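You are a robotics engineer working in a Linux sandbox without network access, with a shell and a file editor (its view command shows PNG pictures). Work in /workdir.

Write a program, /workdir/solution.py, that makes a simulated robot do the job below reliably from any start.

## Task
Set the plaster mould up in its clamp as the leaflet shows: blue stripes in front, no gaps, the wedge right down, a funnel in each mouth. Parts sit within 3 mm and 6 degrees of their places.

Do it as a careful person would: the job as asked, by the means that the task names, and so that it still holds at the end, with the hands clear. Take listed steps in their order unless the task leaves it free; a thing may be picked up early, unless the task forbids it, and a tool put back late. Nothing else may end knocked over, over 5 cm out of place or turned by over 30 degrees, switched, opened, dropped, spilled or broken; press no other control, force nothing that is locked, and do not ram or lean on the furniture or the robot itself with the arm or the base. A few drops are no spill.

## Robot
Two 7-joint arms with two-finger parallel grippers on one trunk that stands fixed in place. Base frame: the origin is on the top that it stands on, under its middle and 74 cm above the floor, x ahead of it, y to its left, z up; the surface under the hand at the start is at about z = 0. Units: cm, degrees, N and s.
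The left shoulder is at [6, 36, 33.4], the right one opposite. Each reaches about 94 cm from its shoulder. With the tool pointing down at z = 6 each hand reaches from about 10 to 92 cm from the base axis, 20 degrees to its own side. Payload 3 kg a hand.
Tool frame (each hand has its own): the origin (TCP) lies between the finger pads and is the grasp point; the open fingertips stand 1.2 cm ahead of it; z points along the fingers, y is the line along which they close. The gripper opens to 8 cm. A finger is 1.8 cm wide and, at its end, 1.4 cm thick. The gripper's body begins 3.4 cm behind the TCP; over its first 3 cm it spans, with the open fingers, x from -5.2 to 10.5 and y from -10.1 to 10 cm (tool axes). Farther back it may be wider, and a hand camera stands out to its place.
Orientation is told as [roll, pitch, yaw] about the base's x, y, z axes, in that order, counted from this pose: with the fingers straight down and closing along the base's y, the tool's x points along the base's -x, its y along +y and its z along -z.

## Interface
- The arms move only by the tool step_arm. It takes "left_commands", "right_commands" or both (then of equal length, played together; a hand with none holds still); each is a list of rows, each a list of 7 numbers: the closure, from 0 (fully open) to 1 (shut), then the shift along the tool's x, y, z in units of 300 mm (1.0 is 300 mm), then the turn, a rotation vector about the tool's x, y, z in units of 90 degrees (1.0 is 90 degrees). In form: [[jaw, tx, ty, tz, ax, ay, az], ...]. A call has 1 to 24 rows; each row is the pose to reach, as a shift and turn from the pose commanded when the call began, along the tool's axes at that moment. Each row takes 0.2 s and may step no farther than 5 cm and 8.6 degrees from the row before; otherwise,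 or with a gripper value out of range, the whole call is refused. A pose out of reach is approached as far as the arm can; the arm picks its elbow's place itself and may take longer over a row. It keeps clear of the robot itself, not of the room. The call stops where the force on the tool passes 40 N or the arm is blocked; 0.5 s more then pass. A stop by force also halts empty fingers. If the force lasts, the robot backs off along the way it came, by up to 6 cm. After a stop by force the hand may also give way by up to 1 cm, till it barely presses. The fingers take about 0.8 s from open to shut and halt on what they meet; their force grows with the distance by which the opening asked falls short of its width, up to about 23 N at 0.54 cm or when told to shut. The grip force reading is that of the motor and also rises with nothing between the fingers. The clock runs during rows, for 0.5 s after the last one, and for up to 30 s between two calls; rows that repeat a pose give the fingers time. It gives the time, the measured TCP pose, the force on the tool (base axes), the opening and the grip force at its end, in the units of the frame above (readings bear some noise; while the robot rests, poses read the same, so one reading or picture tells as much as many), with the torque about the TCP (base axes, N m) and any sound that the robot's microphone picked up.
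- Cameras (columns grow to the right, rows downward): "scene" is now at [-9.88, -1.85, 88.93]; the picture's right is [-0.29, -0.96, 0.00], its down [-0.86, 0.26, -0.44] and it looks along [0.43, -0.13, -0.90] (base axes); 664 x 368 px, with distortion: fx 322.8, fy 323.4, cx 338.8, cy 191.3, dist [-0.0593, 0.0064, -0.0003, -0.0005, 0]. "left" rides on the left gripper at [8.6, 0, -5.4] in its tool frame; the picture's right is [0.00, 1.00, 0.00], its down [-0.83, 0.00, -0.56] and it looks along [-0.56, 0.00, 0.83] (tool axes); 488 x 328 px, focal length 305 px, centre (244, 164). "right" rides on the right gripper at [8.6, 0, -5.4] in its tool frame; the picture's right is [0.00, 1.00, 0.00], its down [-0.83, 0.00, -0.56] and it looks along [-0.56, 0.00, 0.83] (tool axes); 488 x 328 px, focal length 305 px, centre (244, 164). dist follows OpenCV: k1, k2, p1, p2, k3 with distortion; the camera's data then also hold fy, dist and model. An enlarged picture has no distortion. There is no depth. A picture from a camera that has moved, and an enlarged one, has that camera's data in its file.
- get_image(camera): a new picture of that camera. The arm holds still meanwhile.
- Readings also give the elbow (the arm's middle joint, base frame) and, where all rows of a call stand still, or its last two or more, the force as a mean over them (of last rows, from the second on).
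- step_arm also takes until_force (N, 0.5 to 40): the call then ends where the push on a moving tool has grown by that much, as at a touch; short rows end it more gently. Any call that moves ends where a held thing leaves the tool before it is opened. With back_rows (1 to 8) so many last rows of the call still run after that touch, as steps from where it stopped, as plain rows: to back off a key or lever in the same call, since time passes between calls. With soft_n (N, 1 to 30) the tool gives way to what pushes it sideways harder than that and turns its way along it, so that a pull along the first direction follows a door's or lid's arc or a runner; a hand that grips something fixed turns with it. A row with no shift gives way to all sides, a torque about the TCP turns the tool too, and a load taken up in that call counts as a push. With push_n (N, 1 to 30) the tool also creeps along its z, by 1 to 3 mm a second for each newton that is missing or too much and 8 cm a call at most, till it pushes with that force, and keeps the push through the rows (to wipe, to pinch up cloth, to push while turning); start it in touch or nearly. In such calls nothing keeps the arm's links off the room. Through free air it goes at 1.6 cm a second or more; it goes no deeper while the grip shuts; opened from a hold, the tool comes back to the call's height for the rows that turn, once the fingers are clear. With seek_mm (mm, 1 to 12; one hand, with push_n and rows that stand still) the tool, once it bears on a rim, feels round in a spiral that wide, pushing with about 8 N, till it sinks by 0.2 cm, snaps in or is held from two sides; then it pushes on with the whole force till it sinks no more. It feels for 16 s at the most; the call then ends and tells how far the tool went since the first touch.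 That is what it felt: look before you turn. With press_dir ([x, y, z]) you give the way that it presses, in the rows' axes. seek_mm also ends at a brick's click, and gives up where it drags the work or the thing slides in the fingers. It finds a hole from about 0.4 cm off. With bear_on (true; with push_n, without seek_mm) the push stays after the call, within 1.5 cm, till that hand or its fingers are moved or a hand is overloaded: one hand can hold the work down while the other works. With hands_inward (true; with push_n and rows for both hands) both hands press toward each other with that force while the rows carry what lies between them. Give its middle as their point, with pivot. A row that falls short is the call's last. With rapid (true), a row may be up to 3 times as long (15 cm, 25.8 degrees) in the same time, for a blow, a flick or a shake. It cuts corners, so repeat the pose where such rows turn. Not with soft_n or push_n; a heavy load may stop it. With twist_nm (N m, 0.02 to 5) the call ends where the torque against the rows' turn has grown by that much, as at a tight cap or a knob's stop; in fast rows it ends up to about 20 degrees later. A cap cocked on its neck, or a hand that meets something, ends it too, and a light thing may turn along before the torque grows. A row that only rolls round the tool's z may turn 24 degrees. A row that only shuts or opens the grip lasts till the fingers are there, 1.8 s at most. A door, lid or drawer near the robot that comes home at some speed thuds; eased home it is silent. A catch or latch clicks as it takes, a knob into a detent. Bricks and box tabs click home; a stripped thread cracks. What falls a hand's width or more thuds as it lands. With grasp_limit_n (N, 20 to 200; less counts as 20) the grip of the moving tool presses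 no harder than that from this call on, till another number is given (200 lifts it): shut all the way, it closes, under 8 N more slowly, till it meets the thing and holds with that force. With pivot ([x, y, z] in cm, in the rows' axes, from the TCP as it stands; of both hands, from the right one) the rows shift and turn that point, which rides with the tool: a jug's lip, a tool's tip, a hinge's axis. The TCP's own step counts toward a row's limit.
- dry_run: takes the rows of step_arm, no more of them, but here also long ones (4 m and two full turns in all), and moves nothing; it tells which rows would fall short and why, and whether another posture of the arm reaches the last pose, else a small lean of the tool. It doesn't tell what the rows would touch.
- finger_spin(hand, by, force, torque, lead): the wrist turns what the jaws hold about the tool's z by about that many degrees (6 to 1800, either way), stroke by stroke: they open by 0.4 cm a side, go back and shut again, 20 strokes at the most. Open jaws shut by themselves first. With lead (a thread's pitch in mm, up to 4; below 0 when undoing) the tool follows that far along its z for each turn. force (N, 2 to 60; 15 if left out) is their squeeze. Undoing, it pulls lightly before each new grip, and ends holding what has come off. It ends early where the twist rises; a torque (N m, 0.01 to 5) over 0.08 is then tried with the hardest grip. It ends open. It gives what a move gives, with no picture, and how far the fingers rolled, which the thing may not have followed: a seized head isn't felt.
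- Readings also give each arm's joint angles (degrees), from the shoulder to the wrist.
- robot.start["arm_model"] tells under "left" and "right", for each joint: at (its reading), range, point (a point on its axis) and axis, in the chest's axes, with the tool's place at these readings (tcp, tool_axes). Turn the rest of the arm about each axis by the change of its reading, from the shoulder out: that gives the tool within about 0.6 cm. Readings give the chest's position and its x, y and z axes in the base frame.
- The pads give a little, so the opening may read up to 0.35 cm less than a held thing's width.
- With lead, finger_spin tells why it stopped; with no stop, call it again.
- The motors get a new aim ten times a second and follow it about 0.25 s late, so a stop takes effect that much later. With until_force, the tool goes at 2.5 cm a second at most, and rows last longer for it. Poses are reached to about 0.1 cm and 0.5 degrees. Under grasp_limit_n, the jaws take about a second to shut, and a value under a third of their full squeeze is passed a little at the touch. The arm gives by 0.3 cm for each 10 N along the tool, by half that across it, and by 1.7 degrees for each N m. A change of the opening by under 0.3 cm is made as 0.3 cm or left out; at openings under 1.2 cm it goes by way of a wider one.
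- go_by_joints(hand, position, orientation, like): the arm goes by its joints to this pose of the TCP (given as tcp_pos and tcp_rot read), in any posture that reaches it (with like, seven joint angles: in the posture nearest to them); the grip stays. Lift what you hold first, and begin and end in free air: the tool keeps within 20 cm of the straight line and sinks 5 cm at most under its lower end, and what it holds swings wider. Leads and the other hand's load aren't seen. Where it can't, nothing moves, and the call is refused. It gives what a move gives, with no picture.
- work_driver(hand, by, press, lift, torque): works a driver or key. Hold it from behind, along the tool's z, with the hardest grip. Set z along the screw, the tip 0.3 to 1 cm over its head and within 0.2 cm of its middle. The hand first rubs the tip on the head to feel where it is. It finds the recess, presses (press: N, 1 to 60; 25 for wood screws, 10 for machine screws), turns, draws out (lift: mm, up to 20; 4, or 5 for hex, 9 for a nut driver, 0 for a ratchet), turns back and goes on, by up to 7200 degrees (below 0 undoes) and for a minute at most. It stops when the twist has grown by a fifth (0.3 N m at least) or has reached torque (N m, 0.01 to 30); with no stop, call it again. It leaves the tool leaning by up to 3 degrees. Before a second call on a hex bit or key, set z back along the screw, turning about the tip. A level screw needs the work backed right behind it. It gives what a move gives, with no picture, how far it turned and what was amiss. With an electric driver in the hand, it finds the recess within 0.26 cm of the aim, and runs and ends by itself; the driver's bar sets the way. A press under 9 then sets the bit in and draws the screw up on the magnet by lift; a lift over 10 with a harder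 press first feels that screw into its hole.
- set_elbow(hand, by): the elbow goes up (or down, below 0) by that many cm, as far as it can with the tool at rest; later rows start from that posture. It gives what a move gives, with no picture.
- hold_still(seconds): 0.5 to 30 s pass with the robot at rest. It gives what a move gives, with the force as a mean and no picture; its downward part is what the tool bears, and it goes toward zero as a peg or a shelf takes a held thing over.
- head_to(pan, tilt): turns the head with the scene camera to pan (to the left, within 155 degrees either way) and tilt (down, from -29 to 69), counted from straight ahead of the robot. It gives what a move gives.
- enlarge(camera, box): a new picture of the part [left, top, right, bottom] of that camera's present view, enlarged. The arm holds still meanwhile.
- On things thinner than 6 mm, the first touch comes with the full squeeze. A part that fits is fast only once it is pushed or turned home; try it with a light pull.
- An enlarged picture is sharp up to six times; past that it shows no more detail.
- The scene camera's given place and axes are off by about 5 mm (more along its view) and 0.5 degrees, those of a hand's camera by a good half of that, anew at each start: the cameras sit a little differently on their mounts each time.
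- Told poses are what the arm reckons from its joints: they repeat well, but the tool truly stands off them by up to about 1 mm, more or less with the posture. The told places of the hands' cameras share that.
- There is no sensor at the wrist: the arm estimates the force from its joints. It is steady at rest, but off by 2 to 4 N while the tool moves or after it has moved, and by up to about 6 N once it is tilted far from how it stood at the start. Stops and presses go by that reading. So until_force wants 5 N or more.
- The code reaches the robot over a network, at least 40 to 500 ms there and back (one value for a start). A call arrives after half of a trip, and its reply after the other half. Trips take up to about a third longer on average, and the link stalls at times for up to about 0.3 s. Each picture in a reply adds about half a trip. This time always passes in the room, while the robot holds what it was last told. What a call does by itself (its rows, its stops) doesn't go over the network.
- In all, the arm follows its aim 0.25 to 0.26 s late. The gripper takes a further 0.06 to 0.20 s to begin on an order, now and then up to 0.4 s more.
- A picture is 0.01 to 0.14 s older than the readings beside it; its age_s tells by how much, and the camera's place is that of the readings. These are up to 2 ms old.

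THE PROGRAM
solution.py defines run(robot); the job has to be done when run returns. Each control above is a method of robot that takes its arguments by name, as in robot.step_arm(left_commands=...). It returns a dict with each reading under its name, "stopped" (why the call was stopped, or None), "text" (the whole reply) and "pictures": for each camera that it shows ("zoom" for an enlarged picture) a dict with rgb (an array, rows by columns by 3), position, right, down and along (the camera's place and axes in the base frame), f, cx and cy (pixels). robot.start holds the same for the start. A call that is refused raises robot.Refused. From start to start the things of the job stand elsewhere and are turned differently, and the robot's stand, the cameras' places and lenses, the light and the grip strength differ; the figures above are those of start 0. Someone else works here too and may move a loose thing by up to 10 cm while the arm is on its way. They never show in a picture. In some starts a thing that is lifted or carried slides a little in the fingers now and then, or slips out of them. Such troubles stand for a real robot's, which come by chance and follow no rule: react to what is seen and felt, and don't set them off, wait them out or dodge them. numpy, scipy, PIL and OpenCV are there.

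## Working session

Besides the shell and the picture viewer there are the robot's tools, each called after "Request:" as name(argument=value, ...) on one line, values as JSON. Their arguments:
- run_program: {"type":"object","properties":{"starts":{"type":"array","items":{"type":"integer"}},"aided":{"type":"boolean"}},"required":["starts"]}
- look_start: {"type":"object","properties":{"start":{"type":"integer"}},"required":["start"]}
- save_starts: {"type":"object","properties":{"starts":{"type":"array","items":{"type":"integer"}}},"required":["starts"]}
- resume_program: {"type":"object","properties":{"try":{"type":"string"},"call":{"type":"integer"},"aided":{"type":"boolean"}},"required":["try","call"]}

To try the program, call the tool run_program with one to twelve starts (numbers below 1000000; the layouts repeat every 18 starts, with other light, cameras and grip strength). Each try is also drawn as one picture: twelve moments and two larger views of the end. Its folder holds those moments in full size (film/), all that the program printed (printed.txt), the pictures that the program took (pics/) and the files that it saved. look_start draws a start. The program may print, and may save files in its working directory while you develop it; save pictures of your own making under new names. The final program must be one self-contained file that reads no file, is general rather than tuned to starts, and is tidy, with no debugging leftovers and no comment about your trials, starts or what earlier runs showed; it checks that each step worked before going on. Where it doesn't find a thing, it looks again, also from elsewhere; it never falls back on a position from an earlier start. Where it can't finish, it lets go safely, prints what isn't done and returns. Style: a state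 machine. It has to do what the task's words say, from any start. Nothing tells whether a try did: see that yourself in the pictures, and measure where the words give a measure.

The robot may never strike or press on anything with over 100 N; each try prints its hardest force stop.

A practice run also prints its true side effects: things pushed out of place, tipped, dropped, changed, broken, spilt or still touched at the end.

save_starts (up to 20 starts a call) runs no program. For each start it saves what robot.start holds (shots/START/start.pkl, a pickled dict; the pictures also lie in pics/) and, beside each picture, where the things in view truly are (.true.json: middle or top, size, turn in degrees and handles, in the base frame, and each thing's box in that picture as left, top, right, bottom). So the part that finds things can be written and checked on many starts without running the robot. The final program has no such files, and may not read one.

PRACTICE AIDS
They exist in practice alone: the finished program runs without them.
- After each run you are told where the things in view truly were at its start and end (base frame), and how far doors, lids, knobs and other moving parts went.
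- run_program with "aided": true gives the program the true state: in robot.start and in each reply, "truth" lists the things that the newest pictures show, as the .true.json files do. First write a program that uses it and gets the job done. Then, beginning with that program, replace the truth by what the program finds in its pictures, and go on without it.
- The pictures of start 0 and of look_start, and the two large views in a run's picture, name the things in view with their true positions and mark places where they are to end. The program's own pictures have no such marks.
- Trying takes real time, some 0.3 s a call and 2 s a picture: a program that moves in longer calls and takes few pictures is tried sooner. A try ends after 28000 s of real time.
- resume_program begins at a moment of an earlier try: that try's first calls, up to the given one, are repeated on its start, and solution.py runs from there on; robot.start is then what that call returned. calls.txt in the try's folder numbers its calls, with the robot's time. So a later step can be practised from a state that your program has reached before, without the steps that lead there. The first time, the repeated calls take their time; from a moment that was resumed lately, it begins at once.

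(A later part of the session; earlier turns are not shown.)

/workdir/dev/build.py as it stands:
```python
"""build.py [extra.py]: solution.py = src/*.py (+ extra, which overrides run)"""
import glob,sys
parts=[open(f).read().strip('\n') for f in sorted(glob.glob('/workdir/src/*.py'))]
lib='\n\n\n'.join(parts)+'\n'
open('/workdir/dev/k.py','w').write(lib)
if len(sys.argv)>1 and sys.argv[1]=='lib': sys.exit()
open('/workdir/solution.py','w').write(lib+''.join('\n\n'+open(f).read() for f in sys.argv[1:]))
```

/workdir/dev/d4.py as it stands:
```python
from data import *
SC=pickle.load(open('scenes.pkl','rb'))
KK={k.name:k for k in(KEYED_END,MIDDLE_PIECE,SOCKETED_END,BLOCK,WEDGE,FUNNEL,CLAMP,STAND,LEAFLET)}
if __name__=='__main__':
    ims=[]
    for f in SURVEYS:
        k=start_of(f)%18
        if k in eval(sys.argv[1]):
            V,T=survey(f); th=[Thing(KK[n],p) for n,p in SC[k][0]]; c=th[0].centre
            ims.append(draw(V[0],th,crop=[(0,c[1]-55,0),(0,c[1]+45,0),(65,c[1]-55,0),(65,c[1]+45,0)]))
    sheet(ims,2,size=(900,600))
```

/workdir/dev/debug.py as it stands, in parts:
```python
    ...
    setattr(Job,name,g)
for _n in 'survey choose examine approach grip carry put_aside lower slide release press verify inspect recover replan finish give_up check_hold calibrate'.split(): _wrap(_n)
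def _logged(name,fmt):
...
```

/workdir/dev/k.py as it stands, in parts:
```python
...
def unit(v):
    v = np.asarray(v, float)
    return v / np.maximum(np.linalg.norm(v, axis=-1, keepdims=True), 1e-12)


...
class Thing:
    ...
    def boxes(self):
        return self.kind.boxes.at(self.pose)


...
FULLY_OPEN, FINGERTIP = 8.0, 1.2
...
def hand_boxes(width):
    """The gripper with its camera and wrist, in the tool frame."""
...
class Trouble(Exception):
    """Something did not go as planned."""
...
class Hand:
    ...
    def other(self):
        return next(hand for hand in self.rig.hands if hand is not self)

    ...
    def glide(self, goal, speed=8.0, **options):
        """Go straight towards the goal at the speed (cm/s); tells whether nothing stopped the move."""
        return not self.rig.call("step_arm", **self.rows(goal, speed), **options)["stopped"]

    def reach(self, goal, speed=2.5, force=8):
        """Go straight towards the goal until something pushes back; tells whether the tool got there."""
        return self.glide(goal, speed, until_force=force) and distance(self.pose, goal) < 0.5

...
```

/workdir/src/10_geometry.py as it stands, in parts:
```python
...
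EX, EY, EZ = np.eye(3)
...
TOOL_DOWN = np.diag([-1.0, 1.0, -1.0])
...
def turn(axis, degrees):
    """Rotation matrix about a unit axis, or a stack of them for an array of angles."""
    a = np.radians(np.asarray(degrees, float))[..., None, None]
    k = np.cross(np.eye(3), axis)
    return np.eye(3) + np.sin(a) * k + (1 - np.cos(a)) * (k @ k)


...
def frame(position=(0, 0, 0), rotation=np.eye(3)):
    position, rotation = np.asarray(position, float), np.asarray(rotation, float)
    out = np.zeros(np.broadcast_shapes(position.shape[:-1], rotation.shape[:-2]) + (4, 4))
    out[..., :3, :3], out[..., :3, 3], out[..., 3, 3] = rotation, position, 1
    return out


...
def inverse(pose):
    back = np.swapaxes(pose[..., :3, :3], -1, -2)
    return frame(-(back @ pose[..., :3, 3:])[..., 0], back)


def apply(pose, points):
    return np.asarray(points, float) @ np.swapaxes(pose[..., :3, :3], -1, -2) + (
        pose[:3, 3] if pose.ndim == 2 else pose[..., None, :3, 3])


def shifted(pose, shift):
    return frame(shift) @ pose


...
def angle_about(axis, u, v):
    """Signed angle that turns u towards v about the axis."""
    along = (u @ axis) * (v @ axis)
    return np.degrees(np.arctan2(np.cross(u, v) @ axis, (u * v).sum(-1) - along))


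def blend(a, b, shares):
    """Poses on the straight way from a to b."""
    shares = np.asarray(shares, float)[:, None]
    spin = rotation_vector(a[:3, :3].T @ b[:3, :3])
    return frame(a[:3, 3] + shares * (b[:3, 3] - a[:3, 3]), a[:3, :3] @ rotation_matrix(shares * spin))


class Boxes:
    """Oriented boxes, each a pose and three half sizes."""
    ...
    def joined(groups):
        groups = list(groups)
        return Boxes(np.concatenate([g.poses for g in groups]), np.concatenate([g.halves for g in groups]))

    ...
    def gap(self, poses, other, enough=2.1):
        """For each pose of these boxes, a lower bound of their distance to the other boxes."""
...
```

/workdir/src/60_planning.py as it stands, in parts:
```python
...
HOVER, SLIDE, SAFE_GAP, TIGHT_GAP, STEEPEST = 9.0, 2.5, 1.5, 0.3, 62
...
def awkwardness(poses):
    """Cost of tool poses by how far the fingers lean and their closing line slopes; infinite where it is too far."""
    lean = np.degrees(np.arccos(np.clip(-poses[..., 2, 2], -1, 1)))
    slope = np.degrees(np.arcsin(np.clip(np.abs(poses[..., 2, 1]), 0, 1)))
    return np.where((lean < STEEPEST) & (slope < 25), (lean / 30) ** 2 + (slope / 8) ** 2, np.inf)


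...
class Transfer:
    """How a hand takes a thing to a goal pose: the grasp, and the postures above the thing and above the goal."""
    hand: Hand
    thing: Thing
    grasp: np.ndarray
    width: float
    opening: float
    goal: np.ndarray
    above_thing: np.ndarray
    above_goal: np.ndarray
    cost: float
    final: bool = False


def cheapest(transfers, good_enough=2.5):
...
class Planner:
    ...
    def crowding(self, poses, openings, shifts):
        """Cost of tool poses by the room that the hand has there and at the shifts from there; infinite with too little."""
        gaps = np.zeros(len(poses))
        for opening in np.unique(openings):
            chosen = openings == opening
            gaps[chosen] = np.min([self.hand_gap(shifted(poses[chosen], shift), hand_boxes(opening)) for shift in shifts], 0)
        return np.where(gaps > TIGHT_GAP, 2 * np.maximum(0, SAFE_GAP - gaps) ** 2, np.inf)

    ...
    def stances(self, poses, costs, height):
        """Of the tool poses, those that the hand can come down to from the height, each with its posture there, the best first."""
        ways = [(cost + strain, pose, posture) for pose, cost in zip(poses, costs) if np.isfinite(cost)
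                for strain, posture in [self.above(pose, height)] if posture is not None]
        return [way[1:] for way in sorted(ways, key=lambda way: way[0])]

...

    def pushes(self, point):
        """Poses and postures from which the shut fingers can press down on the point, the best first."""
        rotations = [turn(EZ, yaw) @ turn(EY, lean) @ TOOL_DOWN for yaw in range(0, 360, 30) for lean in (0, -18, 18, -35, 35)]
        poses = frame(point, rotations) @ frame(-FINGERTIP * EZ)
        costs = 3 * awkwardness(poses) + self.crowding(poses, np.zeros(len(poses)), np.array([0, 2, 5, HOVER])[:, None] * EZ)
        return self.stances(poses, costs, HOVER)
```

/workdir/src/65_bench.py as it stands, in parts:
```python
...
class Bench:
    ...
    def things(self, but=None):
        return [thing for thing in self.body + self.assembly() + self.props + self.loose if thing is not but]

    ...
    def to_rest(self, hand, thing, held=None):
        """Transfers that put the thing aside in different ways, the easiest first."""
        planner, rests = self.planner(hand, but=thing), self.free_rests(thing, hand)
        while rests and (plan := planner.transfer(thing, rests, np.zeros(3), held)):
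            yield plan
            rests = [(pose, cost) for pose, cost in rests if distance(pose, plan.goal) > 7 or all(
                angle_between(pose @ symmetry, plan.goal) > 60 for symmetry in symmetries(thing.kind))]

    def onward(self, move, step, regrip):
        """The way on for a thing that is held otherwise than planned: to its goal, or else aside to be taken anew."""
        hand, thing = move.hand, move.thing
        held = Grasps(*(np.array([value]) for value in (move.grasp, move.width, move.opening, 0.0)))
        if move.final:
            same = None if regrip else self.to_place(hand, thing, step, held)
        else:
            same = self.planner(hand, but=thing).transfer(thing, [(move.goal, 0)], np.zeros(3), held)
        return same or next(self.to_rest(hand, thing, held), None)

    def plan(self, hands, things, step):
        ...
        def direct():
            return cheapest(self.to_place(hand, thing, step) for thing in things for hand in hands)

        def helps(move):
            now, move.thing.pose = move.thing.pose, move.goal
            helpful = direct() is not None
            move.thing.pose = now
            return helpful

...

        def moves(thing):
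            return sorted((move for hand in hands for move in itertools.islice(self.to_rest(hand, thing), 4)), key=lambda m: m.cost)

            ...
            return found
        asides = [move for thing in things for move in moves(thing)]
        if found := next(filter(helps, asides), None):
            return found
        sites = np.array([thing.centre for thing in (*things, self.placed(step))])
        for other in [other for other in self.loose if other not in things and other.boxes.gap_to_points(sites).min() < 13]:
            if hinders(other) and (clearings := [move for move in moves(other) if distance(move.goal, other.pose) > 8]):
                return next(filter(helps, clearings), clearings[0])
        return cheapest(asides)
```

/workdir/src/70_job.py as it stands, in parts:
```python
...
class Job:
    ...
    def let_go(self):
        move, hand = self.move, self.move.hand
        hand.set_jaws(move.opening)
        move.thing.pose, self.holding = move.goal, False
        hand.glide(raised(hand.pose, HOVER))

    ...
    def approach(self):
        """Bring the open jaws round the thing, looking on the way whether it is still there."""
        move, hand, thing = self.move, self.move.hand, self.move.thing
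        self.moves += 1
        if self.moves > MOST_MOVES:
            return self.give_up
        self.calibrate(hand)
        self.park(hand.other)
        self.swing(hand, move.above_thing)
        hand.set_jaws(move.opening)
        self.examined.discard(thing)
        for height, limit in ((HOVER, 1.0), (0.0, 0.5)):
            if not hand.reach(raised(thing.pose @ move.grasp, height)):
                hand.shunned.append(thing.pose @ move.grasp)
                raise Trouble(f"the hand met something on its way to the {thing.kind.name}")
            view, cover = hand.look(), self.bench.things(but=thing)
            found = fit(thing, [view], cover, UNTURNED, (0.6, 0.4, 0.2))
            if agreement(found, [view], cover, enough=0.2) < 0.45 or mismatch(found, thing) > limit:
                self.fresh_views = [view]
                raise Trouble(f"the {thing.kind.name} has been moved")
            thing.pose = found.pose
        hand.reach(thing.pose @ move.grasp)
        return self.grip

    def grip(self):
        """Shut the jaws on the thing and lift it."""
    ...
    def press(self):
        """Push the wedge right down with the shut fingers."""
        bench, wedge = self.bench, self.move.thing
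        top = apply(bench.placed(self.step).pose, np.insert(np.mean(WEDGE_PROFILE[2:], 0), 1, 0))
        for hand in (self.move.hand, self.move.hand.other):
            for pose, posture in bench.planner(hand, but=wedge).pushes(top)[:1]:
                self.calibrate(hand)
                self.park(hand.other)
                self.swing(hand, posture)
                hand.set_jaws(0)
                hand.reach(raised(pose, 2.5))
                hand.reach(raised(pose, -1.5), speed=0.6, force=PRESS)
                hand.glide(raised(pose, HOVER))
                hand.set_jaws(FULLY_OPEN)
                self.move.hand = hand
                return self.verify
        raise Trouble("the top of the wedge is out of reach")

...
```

View /workdir/v/a.png

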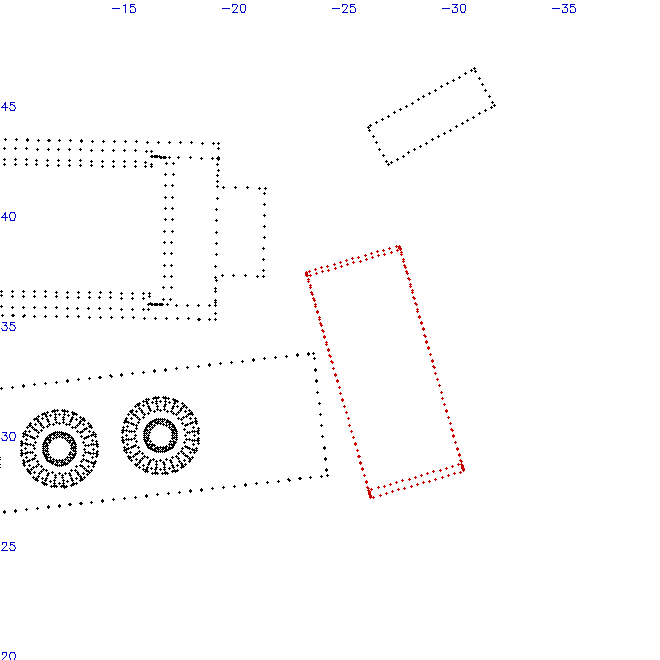

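```bash
cd /workdir && python3 - <<'E'
p='src/60_planning.py'; s=open(p).read()
old=s[s.index('    def pushes(self, point):'):]
new='''    def pushes(self, point, yaws, stroke=np.zeros(3)):
        """Poses and postures that put the shut fingertips at the point, with room for a stroke, the best first."""
        rotations = [turn(EZ, yaw) @ turn(EY, lean) @ TOOL_DOWN for yaw in yaws for lean in (0, -18, 18, -35, 35)]
        poses = frame(point, rotations) @ frame(-FINGERTIP * EZ)
        shifts = [share * stroke + height * EZ for share in (0, 0.5, 1) for height in (0, 2, 5, HOVER)]
        return self.stances(poses, 3 * awkwardness(poses) + self.crowding(poses, np.zeros(len(poses)), shifts), HOVER)
'''
s=s.replace(old,new)
s=s.replace('''    """How a hand takes a thing to a goal pose: the grasp, and the postures above the thing and above the goal."""''','''    """How a hand takes a thing to a goal pose, or with no width pushes it there, and its postures above both."""''')
open(p,'w').write(s)
p='src/65_bench.py'; s=open(p).read()
s=s.replace('''    def onward(self, move, step, regrip):''','''    def shoves(self, hand, thing):
        """Transfers that push a hemmed-in thing along the table, the shortest first."""
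        planner, corners = self.planner(hand, but=thing), apply(thing.pose, thing.kind.shape.corners)
        others = Boxes.joined(other.boxes for other in self.things(but=thing))
        level_axis = thing.pose[:3, np.abs(thing.pose[2, :3]).argmin()]
        yaws = angle_about(EZ, EX, level_axis) + np.arange(0, 360, 90)
        for length, way in itertools.product((4, 7, 10), turn(EZ, yaws) @ EX):
            gaps = thing.kind.boxes.gap(np.array([shifted(thing.pose, share * way) for share in range(length + 1)]), others)
            if gaps.min() > min(gaps[0], 1.0) - 0.2:
                behind = thing.centre + (((corners - thing.centre) @ way).min() - 2) * way
                for pose, posture in planner.pushes((*behind[:2], 0.7), yaws, length * way):
                    if hand_boxes(0).gap(pose, thing.boxes)[0] > TIGHT_GAP:
                        yield Transfer(hand, thing, inverse(thing.pose) @ pose, 0, 0, shifted(thing.pose, length * way), posture, None, length)
                        break

    def onward(self, move, step, regrip):''')
old=s[s.index('        def helps(move):'):s.index('        def moves(thing):')]
new='''        def takeable():
            return direct() or not asides and any(next(self.to_rest(hand, thing), None) for thing in things for hand in hands)

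        def helps(move, test=direct):
            now, move.thing.pose = move.thing.pose, move.goal
            helpful = test()
            move.thing.pose = now
            return helpful

        def hinders(other):
            self.loose.remove(other)
            freed = takeable()
            self.loose.append(other)
            return freed

'''
s=s.replace(old,new)
s=s.replace('''        return cheapest(asides)
''','''        shoves = (move for thing in things for hand in hands for move in self.shoves(hand, thing))
        return cheapest(asides) or next((move for move in shoves if helps(move, takeable)), None)
''')
open(p,'w').write(s)
p='src/70_job.py'; s=open(p).read()
s=s.replace('''        return self.grip

''','''        return self.grip if move.width else self.shove

    def shove(self):
        """Push the thing along the table, out of its corner."""
        move, hand = self.move, self.move.hand
        start = hand.pose
        if not hand.reach(move.goal @ move.grasp, force=10):
            hand.shunned.append(start)
            raise Trouble(f"the {move.thing.kind.name} cannot be pushed")
        hand.glide(blend(hand.pose, start, 0.15))
        self.let_go()
        return self.examine

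''')
s=s.replace('.pushes(top)[:1]','.pushes(top, range(0, 360, 30))[:1]')
open(p,'w').write(s)
p='dev/debug.py'; s=open(p).read()
s=s.replace("approach grip carry","approach shove grip carry")
open(p,'w').write(s)
E
cat src/10_geometry.py | sed -n 1,200p
```

```text
import itertools
from collections import Counter
from contextlib import suppress
from dataclasses import dataclass, field, replace

import cv2
import numpy as np
from scipy.optimize import least_squares
from scipy.spatial import ConvexHull
from scipy.spatial.transform import Rotation

EX, EY, EZ = np.eye(3)
HANDS = ("left", "right")
TOOL_DOWN = np.diag([-1.0, 1.0, -1.0])


# ---------------------------------------------------------------- geometry (cm, degrees)

def unit(v):
    v = np.asarray(v, float)
    return v / np.maximum(np.linalg.norm(v, axis=-1, keepdims=True), 1e-12)


def turn(axis, degrees):
    """Rotation matrix about a unit axis, or a stack of them for an array of angles."""
    a = np.radians(np.asarray(degrees, float))[..., None, None]
    k = np.cross(np.eye(3), axis)
    return np.eye(3) + np.sin(a) * k + (1 - np.cos(a)) * (k @ k)


def rotation_vector(matrix):
    return Rotation.from_matrix(matrix).as_rotvec(degrees=True)


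def rotation_matrix(vector):
    return Rotation.from_rotvec(vector, degrees=True).as_matrix()


def frame(position=(0, 0, 0), rotation=np.eye(3)):
    position, rotation = np.asarray(position, float), np.asarray(rotation, float)
    out = np.zeros(np.broadcast_shapes(position.shape[:-1], rotation.shape[:-2]) + (4, 4))
    out[..., :3, :3], out[..., :3, 3], out[..., 3, 3] = rotation, position, 1
    return out


def frame_of_axes(position, axes):
    return frame(position, Rotation.from_matrix(np.transpose(axes)).as_matrix())


def inverse(pose):
    back = np.swapaxes(pose[..., :3, :3], -1, -2)
    return frame(-(back @ pose[..., :3, 3:])[..., 0], back)


def apply(pose, points):
    return np.asarray(points, float) @ np.swapaxes(pose[..., :3, :3], -1, -2) + (
        pose[:3, 3] if pose.ndim == 2 else pose[..., None, :3, 3])


def shifted(pose, shift):
    return frame(shift) @ pose


def raised(pose, height):
    return shifted(pose, (0, 0, height))


def heading(pose):
    return np.degrees(np.arctan2(pose[1, 0], pose[0, 0]))


def on_table(x, y, yaw):
    return frame((x, y, 0), turn(EZ, yaw))


def distance(a, b):
    return np.linalg.norm(a[:3, 3] - b[:3, 3])


def angle_between(a, b):
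    return np.linalg.norm(rotation_vector(a[:3, :3].T @ b[:3, :3]))


def angle_of(u, v):
    return np.degrees(np.arccos(np.clip(np.dot(unit(u), unit(v)), -1, 1)))


def angle_about(axis, u, v):
    """Signed angle that turns u towards v about the axis."""
    along = (u @ axis) * (v @ axis)
    return np.degrees(np.arctan2(np.cross(u, v) @ axis, (u * v).sum(-1) - along))


def blend(a, b, shares):
    """Poses on the straight way from a to b."""
    shares = np.asarray(shares, float)[:, None]
    spin = rotation_vector(a[:3, :3].T @ b[:3, :3])
    return frame(a[:3, 3] + shares * (b[:3, 3] - a[:3, 3]), a[:3, :3] @ rotation_matrix(shares * spin))


class Boxes:
    """Oriented boxes, each a pose and three half sizes."""

    def __init__(self, poses, halves):
        self.poses = np.asarray(poses, float).reshape(-1, 4, 4)
        self.halves = np.asarray(halves, float).reshape(-1, 3)

    @staticmethod
    def spanning(*spans):
        spans = np.array(spans, float).reshape(-1, 3, 2)
        return Boxes(frame(spans.mean(2)), (spans[..., 1] - spans[..., 0]) / 2)

    @staticmethod
    def joined(groups):
        groups = list(groups)
        return Boxes(np.concatenate([g.poses for g in groups]), np.concatenate([g.halves for g in groups]))

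    def at(self, pose):
        return Boxes(pose @ self.poses, self.halves)

    def grown(self, by):
        return Boxes(self.poses, self.halves + by)

    def gap_to_points(self, points):
        """Distance from each point to the nearest box."""
        outside = np.maximum(np.abs(apply(inverse(self.poses), points.reshape(-1, 3))) - self.halves[:, None], 0)
        return np.sqrt((outside ** 2 @ np.ones(3)).min(0)).reshape(points.shape[:-1])

    def gap(self, poses, other, enough=2.1):
        """For each pose of these boxes, a lower bound of their distance to the other boxes."""
        mine = np.reshape(poses, (-1, 1, 4, 4)) @ self.poses
        centres, reach = mine[..., :3, 3], (np.abs(mine[..., :3, :3]) @ self.halves[..., None])[..., 0] + enough
        middles, theirs = other.poses[:, :3, 3], (np.abs(other.poses[:, :3, :3]) @ other.halves[..., None])[..., 0]
        near = np.flatnonzero(((middles + theirs > (centres - reach).min((0, 1), initial=np.inf))
                               & (middles - theirs < (centres + reach).max((0, 1), initial=-np.inf))).all(1))
        n, i, j = np.nonzero(np.logical_and.reduce([
            np.abs(centres[..., k, None] - middles[near, k]) < reach[..., k, None] + theirs[near, k] for k in range(3)]))
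        j = near[j]
        a, b = np.swapaxes(mine[n, i, :3, :3], 1, 2), np.swapaxes(other.poses[j, :3, :3], 1, 2)
        axes = np.concatenate([a, b, unit(np.cross(a[:, :, None], b[:, None]).reshape(-1, 9, 3) + 1e-9)], 1)
        spans = np.concatenate([a * self.halves[i, :, None], b * other.halves[j, :, None]], 1)
        free = np.abs(axes @ (centres[n, i] - middles[j])[..., None]) - np.abs(axes @ np.swapaxes(spans, 1, 2)) @ np.ones((6, 1))
        out = np.full(len(mine), float(enough))
        np.minimum.at(out, n, free[..., 0].max(1, initial=-np.inf))
        return out
```

```bash
cd /workdir && python3 - <<'E'
p='src/70_job.py'; s=open(p).read()
s=s.replace('''        start = hand.pose
        if not hand.reach(move.goal @ move.grasp, force=10):''','''        start, end = hand.pose, move.goal @ move.grasp
        if not hand.reach(shifted(end, 0.8 * unit((end - start)[:3, 3])), force=10):''').replace('''        hand.glide(blend(hand.pose, start, 0.15))
''','''        hand.glide(end)
''')
open(p,'w').write(s)
E
python3 dev/build.py dev/debug.py; cd dev; time python3 p1.py "[13]"
```

```text
13 keL5.8/10 miL11.0/40 [weL4.0/18 [ 33 -28]->[ 34 -27]][weL2.2/2 [ 29 -29]->[42 29]]weL8.6/43 35s
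real	0m37.917s
user	0m36.108s
sys	0m1.976s
```

Request:
run_program(starts=[3,7,13,1], aided=true)

```text
start 3: the program ran to its end; ended at 833 s after 502 calls; force stops 0; side effects: none; picture: runs/017_start3/film.png
truly, at the start (base frame, cm): keyed mould end middle [24.3, 22.0, 3.9], turned -33.0 degrees; middle mould piece middle [32.6, -29.0, 3.9], turned 159.0 degrees; middle mould piece middle [44.4, 24.0, 3.9], turned 49.0 degrees; middle mould piece middle [45.5, -43.9, 3.9], turned -77.0 degrees; socketed mould end middle [40.9, 9.8, 3.9], turned 60.0 degrees; pressure block middle [49.6, -6.3, 3.5], turned -5.0 degrees; red wedge middle [27.5, -21.4, 5.7], turned -90.0 degrees; slip funnel middle [23.6, 5.6, 2.0], turned 39.0 degrees; slip funnel middle [27.5, -7.1, 2.9], turned -90.0 degrees; slip funnel middle [27.5, -11.7, 2.9], turned -90.0 degrees; slip funnel middle [27.5, -16.3, 2.9], turned -90.0 degrees; leaflet middle [62.9, -6.7, 13.3], turned -88.0 degrees; middle fountain dish middle [48.5, 49.5, 1.3], turned -90.0 degrees; large fountain dish middle [34.5, 44.5, 1.3], turned -90.0 degrees; funnel stand middle [27.5, -11.7, 1.1], turned -90.0 degrees
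truly, at the end (base frame, cm): keyed mould end middle [39.6, -1.0, 5.1], turned -90.0 degrees; middle mould piece middle [39.5, -4.6, 5.1], turned -90.0 degrees; middle mould piece middle [39.5, -13.1, 5.1], turned -91.0 degrees; middle mould piece middle [39.5, -8.9, 5.1], turned -91.0 degrees; socketed mould end middle [39.5, -16.6, 5.1], turned -91.0 degrees; pressure block middle [39.5, -19.1, 4.7], turned -91.0 degrees; red wedge middle [39.3, -21.5, 6.4], turned -91.0 degrees; slip funnel middle [39.6, -2.4, 9.7], turned 51.0 degrees; slip funnel middle [39.6, -10.9, 9.7], turned -46.0 degrees; slip funnel middle [39.6, -15.1, 9.7], turned -144.0 degrees; slip funnel middle [39.5, -6.7, 9.7], turned 31.0 degrees
calls 502 done 11 troubles 0 moves 11 real 736s

start 7: the program ran to its end; ended at 863 s after 551 calls; force stops 0; side effects: none; picture: runs/017_start7/film.png
truly, at the start (base frame, cm): keyed mould end middle [36.8, 12.5, 3.9], turned -173.0 degrees; middle mould piece middle [24.5, -3.4, 3.9], turned 9.0 degrees; middle mould piece middle [48.4, 4.0, 3.9], turned 44.0 degrees; middle mould piece middle [20.2, -38.8, 3.9], turned -8.0 degrees; socketed mould end middle [28.5, 24.8, 3.9], turned -97.0 degrees; pressure block middle [50.1, -26.0, 3.5], turned -106.0 degrees; red wedge middle [30.9, -35.0, 5.7], turned -87.0 degrees; slip funnel middle [29.6, 9.4, 2.0], turned -25.0 degrees; slip funnel middle [30.3, -20.8, 2.9], turned -87.0 degrees; slip funnel middle [30.5, -25.4, 2.9], turned -87.0 degrees; slip funnel middle [30.7, -30.0, 2.9], turned -87.0 degrees; leaflet middle [64.8, -7.2, 13.3], turned -90.0 degrees; funnel stand middle [30.5, -25.4, 1.1], turned -87.0 degrees
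truly, at the end (base frame, cm): keyed mould end middle [39.5, -1.0, 5.1], turned -90.0 degrees; middle mould piece middle [39.5, -4.6, 5.1], turned -90.0 degrees; middle mould piece middle [39.5, -8.8, 5.1], turned -90.0 degrees; middle mould piece middle [39.5, -13.0, 5.1], turned -90.0 degrees; socketed mould end middle [39.5, -16.5, 5.1], turned -90.0 degrees; red wedge middle [30.9, -35.0, 5.7], turned -87.0 degrees; slip funnel middle [29.6, 9.4, 2.0], turned -25.0 degrees; slip funnel middle [30.3, -20.8, 2.9], turned -87.0 degrees; slip funnel middle [30.5, -25.4, 2.9], turned -87.0 degrees; slip funnel middle [30.7, -30.0, 2.9], turned -87.0 degrees; funnel stand middle [30.5, -25.4, 1.1], turned -87.0 degrees; leaflet middle [64.8, -7.2, 13.3], turned -90.0 degrees
LOOP
calls 551 done 5 troubles 6 moves 11 real 654s |5:pressure block does not sit in its place.x1 |5:pressure block is not where it was seen.x1 |5:pressure block has been moved.x5

start 13: the program ran to its end; ended at 1178 s after 774 calls; force stops 0; side effects: none; picture: runs/017_start13/film.png
truly, at the start (base frame, cm): keyed mould end middle [47.5, -0.2, 3.9], turned -97.0 degrees; middle mould piece middle [16.3, -8.4, 3.9], turned 58.0 degrees; middle mould piece middle [36.1, 17.4, 3.9], turned 158.0 degrees; middle mould piece middle [57.2, -42.2, 3.9], turned -141.0 degrees; socketed mould end middle [47.7, 13.3, 3.9], turned 170.0 degrees; pressure block middle [44.7, -29.6, 3.5], turned -151.0 degrees; red wedge middle [33.1, -27.5, 0.8], turned -164.0 degrees; slip funnel middle [27.5, 8.1, 2.0], turned 106.0 degrees; slip funnel middle [29.0, -8.2, 2.9], turned -83.0 degrees; slip funnel middle [29.6, -12.7, 2.9], turned -83.0 degrees; slip funnel middle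 [30.2, -17.3, 2.9], turned -83.0 degrees; leaflet middle [62.1, -1.8, 13.3], turned -90.0 degrees
truly, at the end (base frame, cm): keyed mould end middle [39.5, 3.9, 5.1], turned -90.0 degrees; middle mould piece middle [39.5, -8.1, 5.1], turned -90.0 degrees; middle mould piece middle [39.5, 0.3, 5.1], turned -90.0 degrees; middle mould piece middle [39.5, -3.9, 5.1], turned -90.0 degrees; socketed mould end middle [39.5, -11.6, 5.1], turned -90.0 degrees; pressure block middle [39.6, -14.1, 4.7], turned -90.0 degrees; red wedge middle [39.4, -16.5, 6.4], turned -90.0 degrees; slip funnel middle [39.5, 2.6, 9.7], turned -157.0 degrees; slip funnel middle [39.5, -5.9, 9.7], turned -41.0 degrees; slip funnel middle [39.5, -10.2, 9.7], turned -5.0 degrees; slip funnel middle [39.5, -1.7, 9.7], turned -63.0 degrees
calls 774 done 11 troubles 7 moves 17 real 972s |5:pressure block does not sit in its place.x1 |6:go_by_joints was refused: it found no way there; nothing moved.x2 |6:wedge does not go down into its place.x3 |6:wedge slid in jaws.x1

start 1: the program ran to its end; ended at 386 s after 236 calls; force stops 0; side effects: none; picture: runs/017_start1/film.png
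truly, at the start (base frame, cm): keyed mould end middle [15.5, -5.4, 3.9], turned 35.0 degrees; middle mould piece middle [31.7, -32.9, 3.9], turned 130.0 degrees; middle mould piece middle [35.4, 22.2, 3.9], turned 25.0 degrees; middle mould piece middle [40.0, -37.0, 3.9], turned 99.0 degrees; socketed mould end middle [20.2, 26.0, 3.9], turned -2.0 degrees; pressure block middle [50.0, -34.8, 3.5], turned 111.0 degrees; red wedge middle [25.3, -24.0, 0.8], turned -178.0 degrees; slip funnel middle [25.8, 11.7, 2.0], turned 5.0 degrees; slip funnel middle [27.5, -2.1, 2.9], turned -90.0 degrees; slip funnel middle [27.5, -6.7, 2.9], turned -90.0 degrees; slip funnel middle [27.5, -11.3, 2.9], turned -90.0 degrees; leaflet middle [55.8, -4.1, 13.3], turned -85.0 degrees; large fountain dish middle [34.5, 49.5, 1.3], turned -90.0 degrees; middle fountain dish middle [48.5, 54.5, 1.3], turned -90.0 degrees
truly, at the end (base frame, cm): keyed mould end middle [39.5, 3.9, 5.1], turned -90.0 degrees; middle mould piece middle [39.4, -3.9, 5.1], turned -90.0 degrees; middle mould piece middle [39.4, 0.3, 5.1], turned -90.0 degrees; middle mould piece middle [39.4, -8.1, 5.1], turned -90.0 degrees; socketed mould end middle [20.2, 26.0, 3.9], turned -2.0 degrees; pressure block middle [50.0, -34.8, 3.5], turned 111.0 degrees; red wedge middle [25.3, -24.0, 0.8], turned -178.0 degrees; slip funnel middle [25.8, 11.7, 2.0], turned 5.0 degrees; slip funnel middle [27.5, -2.1, 2.9], turned -90.0 degrees; slip funnel middle [27.5, -6.7, 2.9], turned -90.0 degrees; slip funnel middle [27.5, -11.3, 2.9], turned -90.0 degrees; large fountain dish middle [34.5, 49.5, 1.3], turned -90.0 degrees; bud spout middle [26.5, 58.0, 1.9], turned 90.0 degrees; funnel stand middle [27.5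, -6.7, 1.1], turned -90.0 degrees; middle fountain dish middle [48.5, 54.5, 1.3], turned -90.0 degrees
LOOP
calls 236 done 4 troubles 5 moves 5 real 359s |4:go_by_joints was refused: it found no way there; nothing moved.x1 |4:there is no free way for right arm.x5
```

```bash
cd /workdir/runs; cat > ../dev/lg.sh <<'E'
#!/bin/bash
# lg.sh RUN from-pattern [to-pattern]
f=$(ls -d /workdir/runs/$1*)/log.txt
grep -v ' look F\|identify' $f | awk -v a="$2" -v b="${3:-ZZZZ}" '$0~a{s=1} s&&$0~b{exit} s' | awk '/== survey/{s=1;print} /== choose/{s=0} !s||/^!!/' | sed "s/{'until_force': \([0-9]*\)}/uf\1/; s/stopped in row.*/STOP/; s/, /,/g; s/  */ /g" | cut -c1-140
E
chmod +x ../dev/lg.sh; ../dev/lg.sh 017_start7 'step5' | awk '/== lower/{s=1} s' | head -90; echo; ../dev/lg.sh 017_start1/ 'step4' | head -50
```

```text
== lower #275
 hold d [-0.01 -0. -0. ] [0. 0.2 0.1] ERR[-0.01 -0. 0.06] dyaw179.7 pressu tilt0
 #278 t457 step l [-0.09 -0.02 0. ] uf8 p[39.46,-20.35,18.28] r[0.4,0.4,-89.5] F[0.8,-0.3,-0.9] w5.59 
 #279 t459 step l [ 0.02 -0.03 2.49] uf8 p[39.47,-20.3,15.84] r[0.4,0.4,-89.6] F[0.2,-1.8,0.7] w5.59 
 hold d [-0. -0. 0.01] [0. 0.2 0.2] ERR[-0.01 0.05 0.1 ] dyaw180.0 pressu tilt0
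 #282 t461 step l [-0.03 0.01 -0. ] uf8 p[39.47,-20.3,15.84] r[0.4,0.4,-89.6] F[0.3,-2.1,0.6] w5.59 
 #283 t465 step l [-0.07 -0.04 6.74] uf8 p[39.44,-20.41,9.09] r[0.2,-0.1,-89.6] F[0.2,-0.1,-0.5] w5.59 
 hold d [ 0.01 -0. -0.03] [-0.1 -0.4 -0.1] ERR[-0.03 0.04 0.06] dyaw-180.0 pressu tilt0
 #286 t467 step l [0.04 0.02 0. ] uf8 p[39.45,-20.3,9.07] r[0.3,0.4,-89.6] F[0.2,-1.9,-1.3] w5.59 
 #287 t471 step l [-0.07 0.01 2.84] uf8 p[39.55,-20.45,6.71] r[0.3,0.4,-89.6] F[-0.3,0.0,-0.2] w5.59 STOP
 clamp [39.48 0.6 0.11] -89.97
== slide #287
 #288 t476 step l [1.4 0.01 0.01] uf12 p[39.41,-19.5,6.71] r[0.5,0.1,-90.1] F[1.5,-0.4,-1.1] w5.59 STOP
== release #288
 #289 t477 step l [0 0 0] p[39.51,-19.52,6.69] r[0.7,0.6,-89.6] F[-0.2,0.8,-0.1] w7.6 
 #290 t479 step l [ 0.09 0.11 -9. ] p[39.52,-19.51,15.69] r[0.7,0.6,-89.6] F[-2.0,-1.0,-1.3] w7.6 
== verify #290
 in_place pressu[18.15 0.04 1.23][ 0.3 15.4 0.2] 1.50 False ERR[-0. 0.53 0.04] dyaw0.2 pressu tilt0
!! Trouble: the pressure block does not sit in its place.
== recover #292
 #294 t484 step l [ 0.02 0.03 -2.32] uf15 p[39.53,-19.48,18.03] r[0.7,0.6,-89.6] F[0.4,1.0,-2.2] w7.6 
 #295 t485 step l [0 0 0] p[39.54,-19.47,18.02] r[0.7,0.6,-89.6] F[0.3,0.9,-2.3] w8.01 
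 #296 t486 step r [0 0 0] p[41.04,-42.08,58.98] r[-1.9,-4.6,10.3] F[1.3,-1.9,-0.5] w8.01 
== survey #296
== choose #321
 1s step5 left pressu[18.15 0.04 1.23][ 0.3 15.4 0.2] final=True cost5.2 grasp[0.5 0. 5.5] z[ 0. 0. -1.] x[-1. 0. 0.]
== examine #321
 #322 t519 go_b r 1.0 p[41.13,-42.12,58.91] r[-1.5,-4.8,10.1] F[1.4,-1.7,1.5] w8.01 
 #323 t522 go_b l 2.0 p[54.99,12.31,41.72] r[-1.5,-2.5,2.8] F[0.9,-0.7,-0.8] w8.01 
 #324 t524 go_b l 1.0 p[36.02,-19.38,16.59] r[0.1,-1.8,15.3] F[0.0,0.0,1.1] w8.01 
 agreement pressure block 0.54
!! Trouble: the pressure block is not where it was seen.
== recover #326
 #328 t528 step l [-0.04 0. -1.41] uf15 p[36.0,-19.32,17.99] r[0.0,-1.7,15.3] F[-1.6,1.0,-1.0] w8.01 
 #329 t530 step l [0 0 0] p[36.0,-19.32,17.97] r[0.0,-1.7,15.3] F[-1.6,1.0,-1.1] w8.01 
 #330 t531 step r [0 0 0] p[41.12,-42.13,58.91] r[-1.5,-4.8,10.1] F[1.5,-0.9,1.5] w8.01 
== survey #330
== choose #355
 1s step5 left pressu[19.48 0.1 1.03][ 0.3 1.5 -0.5] final=True cost4.9 grasp[0.5 0. 5.5] z[ 0. 0. -1.] x[-1. 0. 0.]
== examine #355
 #356 t560 go_b r 0.0 p[41.12,-42.21,59.0] r[-1.8,-4.7,10.1] F[-0.1,-0.7,0.7] w8.01 
 #357 t564 go_b l 3.0 p[55.23,12.2,41.78] r[-0.9,-2.4,2.7] F[-0.6,1.0,-0.7] w8.01 
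 #358 t566 go_b l 1.0 p[36.2,-19.8,16.54] r[0.1,-1.8,14.3] F[1.2,-0.3,-1.4] w8.01 
 agreement pressure block 0.97
 #361 t576 go_b l 4.0 p[41.83,-21.61,16.87] r[0.0,-1.8,135.1] F[-0.7,0.5,0.1] w8.01 
 agreement pressure block 0.96
 pressu[19.57 -0.07 1.1 ][-0.5 0.8 -0.4] ERR[-0.06 -0.01 0.04] dyaw-0.4 pressu tilt0
== choose #363
 1s step5 left pressu[19.57 -0.07 1.1 ][-0.5 0.8 -0.4] final=True cost5.2 grasp[0.5 0. 5.5] z[ 0. 0. -1.] x[-1. 0. 0.]
== approach #363
 #364 t582 go_b l 2.0 p[39.44,-19.59,15.8] r[-0.6,0.7,-90.4] F[0.0,-1.1,-0.5] w8.01 
 #365 t584 step l [0 0 0] p[39.44,-19.59,15.8] r[-0.6,0.7,-90.4] F[0.3,-1.2,-0.4] w7.6 
 #366 t584 step l [0.05 0.01 0.07] uf8 p[39.48,-19.47,15.64] r[-0.6,0.7,-90.4] F[-0.9,-0.8,-1.0] w7.6 
 agreement pressure block 0.99
 #369 t590 step l [-0.18 0.11 8.93] uf8 p[39.49,-19.56,6.74] r[-0.6,0.7,-90.4] F[-1.1,-0.4,1.6] w7.6 
 agreement pressure block 0.00
!! Trouble: the pressure block has been moved.
== recover #371
 #373 t598 step l [ 0.14 -0.12 -11.27] uf15 p[39.44,-19.59,18.05] r[-0.5,1.1,-90.4] F[0.1,0.2,-0.1] w7.6 
 #374 t600 step l [0 0 0] p[39.44,-19.59,18.04] r[-0.5,1.1,-90.4] F[0.1,0.4,0.0] w8.01 
 #375 t601 step r [0 0 0] p[41.12,-42.2,59.01] r[-1.8,-4.7,10.0] F[0.0,-1.7,0.7] w8.01 
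== survey #375
== choose #400
 1s step5 left pressu[19.58 -0.03 1.1 ][-0.5 0.8 -0.4] final=True cost4.7 grasp[0.5 0. 5.5] z[ 0. 0. -1.] x[-1. 0. 0.]
== examine #400
 #401 t629 go_b r 1.0 p[41.07,-42.12,59.01] r[-1.7,-4.6,10.1] F[1.4,-1.2,-0.2] w8.01 
 #402 t631 go_b l 2.0 p[55.16,12.03,41.82] r[-1.1,-2.6,2.5] F[-1.5,0.3,-1.5] w8.01 
 #403 t633 go_b l 1.0 p[36.04,-19.98,16.62] r[0.1,-2.0,14.5] F[-0.1,-0.5,-1.0] w8.01 
 agreement pressure block 0.98
 #406 t642 go_b l 4.0 p[41.71,-21.62,16.94] r[0.1,-2.0,135.3] F[1.0,-0.5,0.3] w8.01 
 agreement pressure block 0.96
 pressu[19.57 -0.07 1.07][-0.5 0.7 -0.6] ERR[-0.06 -0.01 0.01] dyaw-0.5 pressu tilt0
== choose #408
 1s step5 left pressu[19.57 -0.07 1.07][-0.5 0.7 -0.6] final=True cost5.2 grasp[0.5 0. 5.5] z[ 0. 0. -1.] x[-1. 0. 0.]
== approach #408
 #409 t648 go_b l 1.0 p[39.47,-19.53,15.74] r[-0.7,0.5,-90.7] F[-1.0,-1.2,-1.0] w8.01 
 #410 t649 step l [0 0 0] p[39.48,-19.52,15.72] r[-0.7,0.5,-90.8] F[-1.0,-0.9,-1.1] w7.6 
 #411 t650 step l [-0.01 -0.03 0.02] uf8 p[39.45,-19.54,15.73] r[-0.1,0.9,-90.3] F[-0.8,-0.1,-1.7] w7.6 
 agreement pressure block 1.00
 #414 t656 step l [-0.18 0.06 9.03] uf8 p[39.41,-19.58,6.66] r[-0.8,0.6,-90.3] F[0.8,2.1,1.5] w7.6 
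 agreement pressure block 0.00
!! Trouble: the pressure block has been moved.
== recover #416
 #418 t664 step l [ 0.12 -0.14 -11.31] uf15 p[39.44,-19.59,17.94] r[-0.7,0.5,-90.3] F[-0.7,-0.1,-1.7] w7.6 
 #419 t666 step l [0 0 0] p[39.44,-19.59,17.93] r[-0.7,0.6,-90.3] F[-0.6,0.0,-1.7] w8.01 
 #420 t666 step r [0 0 0] p[41.08,-42.13,59.01] r[-1.7,-4.6,10.1] F[0.8,-0.7,0.6] w8.01 
== survey #420
== choose #445
 1s step5 left pressu[19.63 -0.05 1.07][-0.5 0.7 -0.6] final=True cost4.8 grasp[0.5 0. 5.5] z[ 0. 0. -1.] x[-1. 0. 0.]
== examine #445

/workdir/runs/017_start1/log.txt: 0s step4 right keyed [-20.43 -19.25 -0.06][ 0. -0. -91.2] final=True cost7.1 grasp[0.5 0. 6.9] z[ 0.26 0. 
/workdir/runs/017_start1/log.txt:== examine #209
/workdir/runs/017_start1/log.txt: #210 t349 go_b l 0.0 p[53.53,17.81,39.86] r[2.1,0.5,-49.1] F[2.0,0.5,0.5] w7.6 
/workdir/runs/017_start1/log.txt: #211 t351 go_b l 1.0 p[41.02,42.2,59.0] r[1.6,-4.8,-10.0] F[2.2,1.1,-0.2] w7.6 
/workdir/runs/017_start1/log.txt: #212 t353 go_b r 2.0 p[51.93,-7.22,40.89] r[-3.3,-0.9,71.6] F[0.1,-1.0,-0.3] w7.6 
/workdir/runs/017_start1/log.txt: #213 t355 go_b r 2.0 p[22.69,23.61,15.7] r[0.0,-1.9,133.9] F[0.2,-0.4,0.8] w7.6 
/workdir/runs/017_start1/log.txt: agreement socketed mould end 0.97
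/workdir/runs/017_start1/log.txt: #216 t361 go_b r 2.0 p[27.87,33.16,18.89] r[0.0,-14.0,-137.0] F[0.0,-0.7,-0.5] w7.6 
/workdir/runs/017_start1/log.txt: agreement socketed mould end 0.95
/workdir/runs/017_start1/log.txt: socket[-20.5 -19.31 0.01][ 0. 0. 88.2] ERR[-0.04 0.13 0.08] dyaw0.1 socket tilt0
/workdir/runs/017_start1/log.txt:== choose #218
/workdir/runs/017_start1/log.txt: 0s step4 right socket[-20.5 -19.31 0.01][ 0. 0. 88.2] final=True cost2.5 grasp[0.5 0. 5.7] z[-0.17 0. -0.9
/workdir/runs/017_start1/log.txt:== approach #218
/workdir/runs/017_start1/log.txt: #219 t365 go_b r 3.0 p[20.68,26.08,21.8] r[0.0,-10.0,178.0] F[0.2,-0.8,-0.9] w7.6 
/workdir/runs/017_start1/log.txt: REFUSED 220 go_by_joints was refused: it found no way there; nothing moved
/workdir/runs/017_start1/log.txt:!! Trouble: go_by_joints was refused: it found no way there; nothing moved.
/workdir/runs/017_start1/log.txt:== recover #220
/workdir/runs/017_start1/log.txt: #222 t368 step l [0 0 0] p[41.02,42.16,58.93] r[1.6,-4.5,-10.2] F[1.5,0.8,-0.3] w8.0 
/workdir/runs/017_start1/log.txt: #223 t369 step r [0 0 0] p[20.67,26.11,21.8] r[0.0,-10.0,178.1] F[0.1,-1.0,-1.1] w8.0 
/workdir/runs/017_start1/log.txt:== survey #223
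/workdir/runs/017_start1/log.txt:== survey #227
/workdir/runs/017_start1/log.txt:== survey #230
/workdir/runs/017_start1/log.txt:== survey #233
/workdir/runs/017_start1/log.txt:== survey #236grep: /workdir/runs/017_start1/film: Is a directory
grep: /workdir/runs/017_start1/film.png: binary file matches
grep: /workdir/runs/017_start1/pics: Is a directory
grep: /workdir/runs/017_start1/views.pkl/log.txt: Not a directory
```

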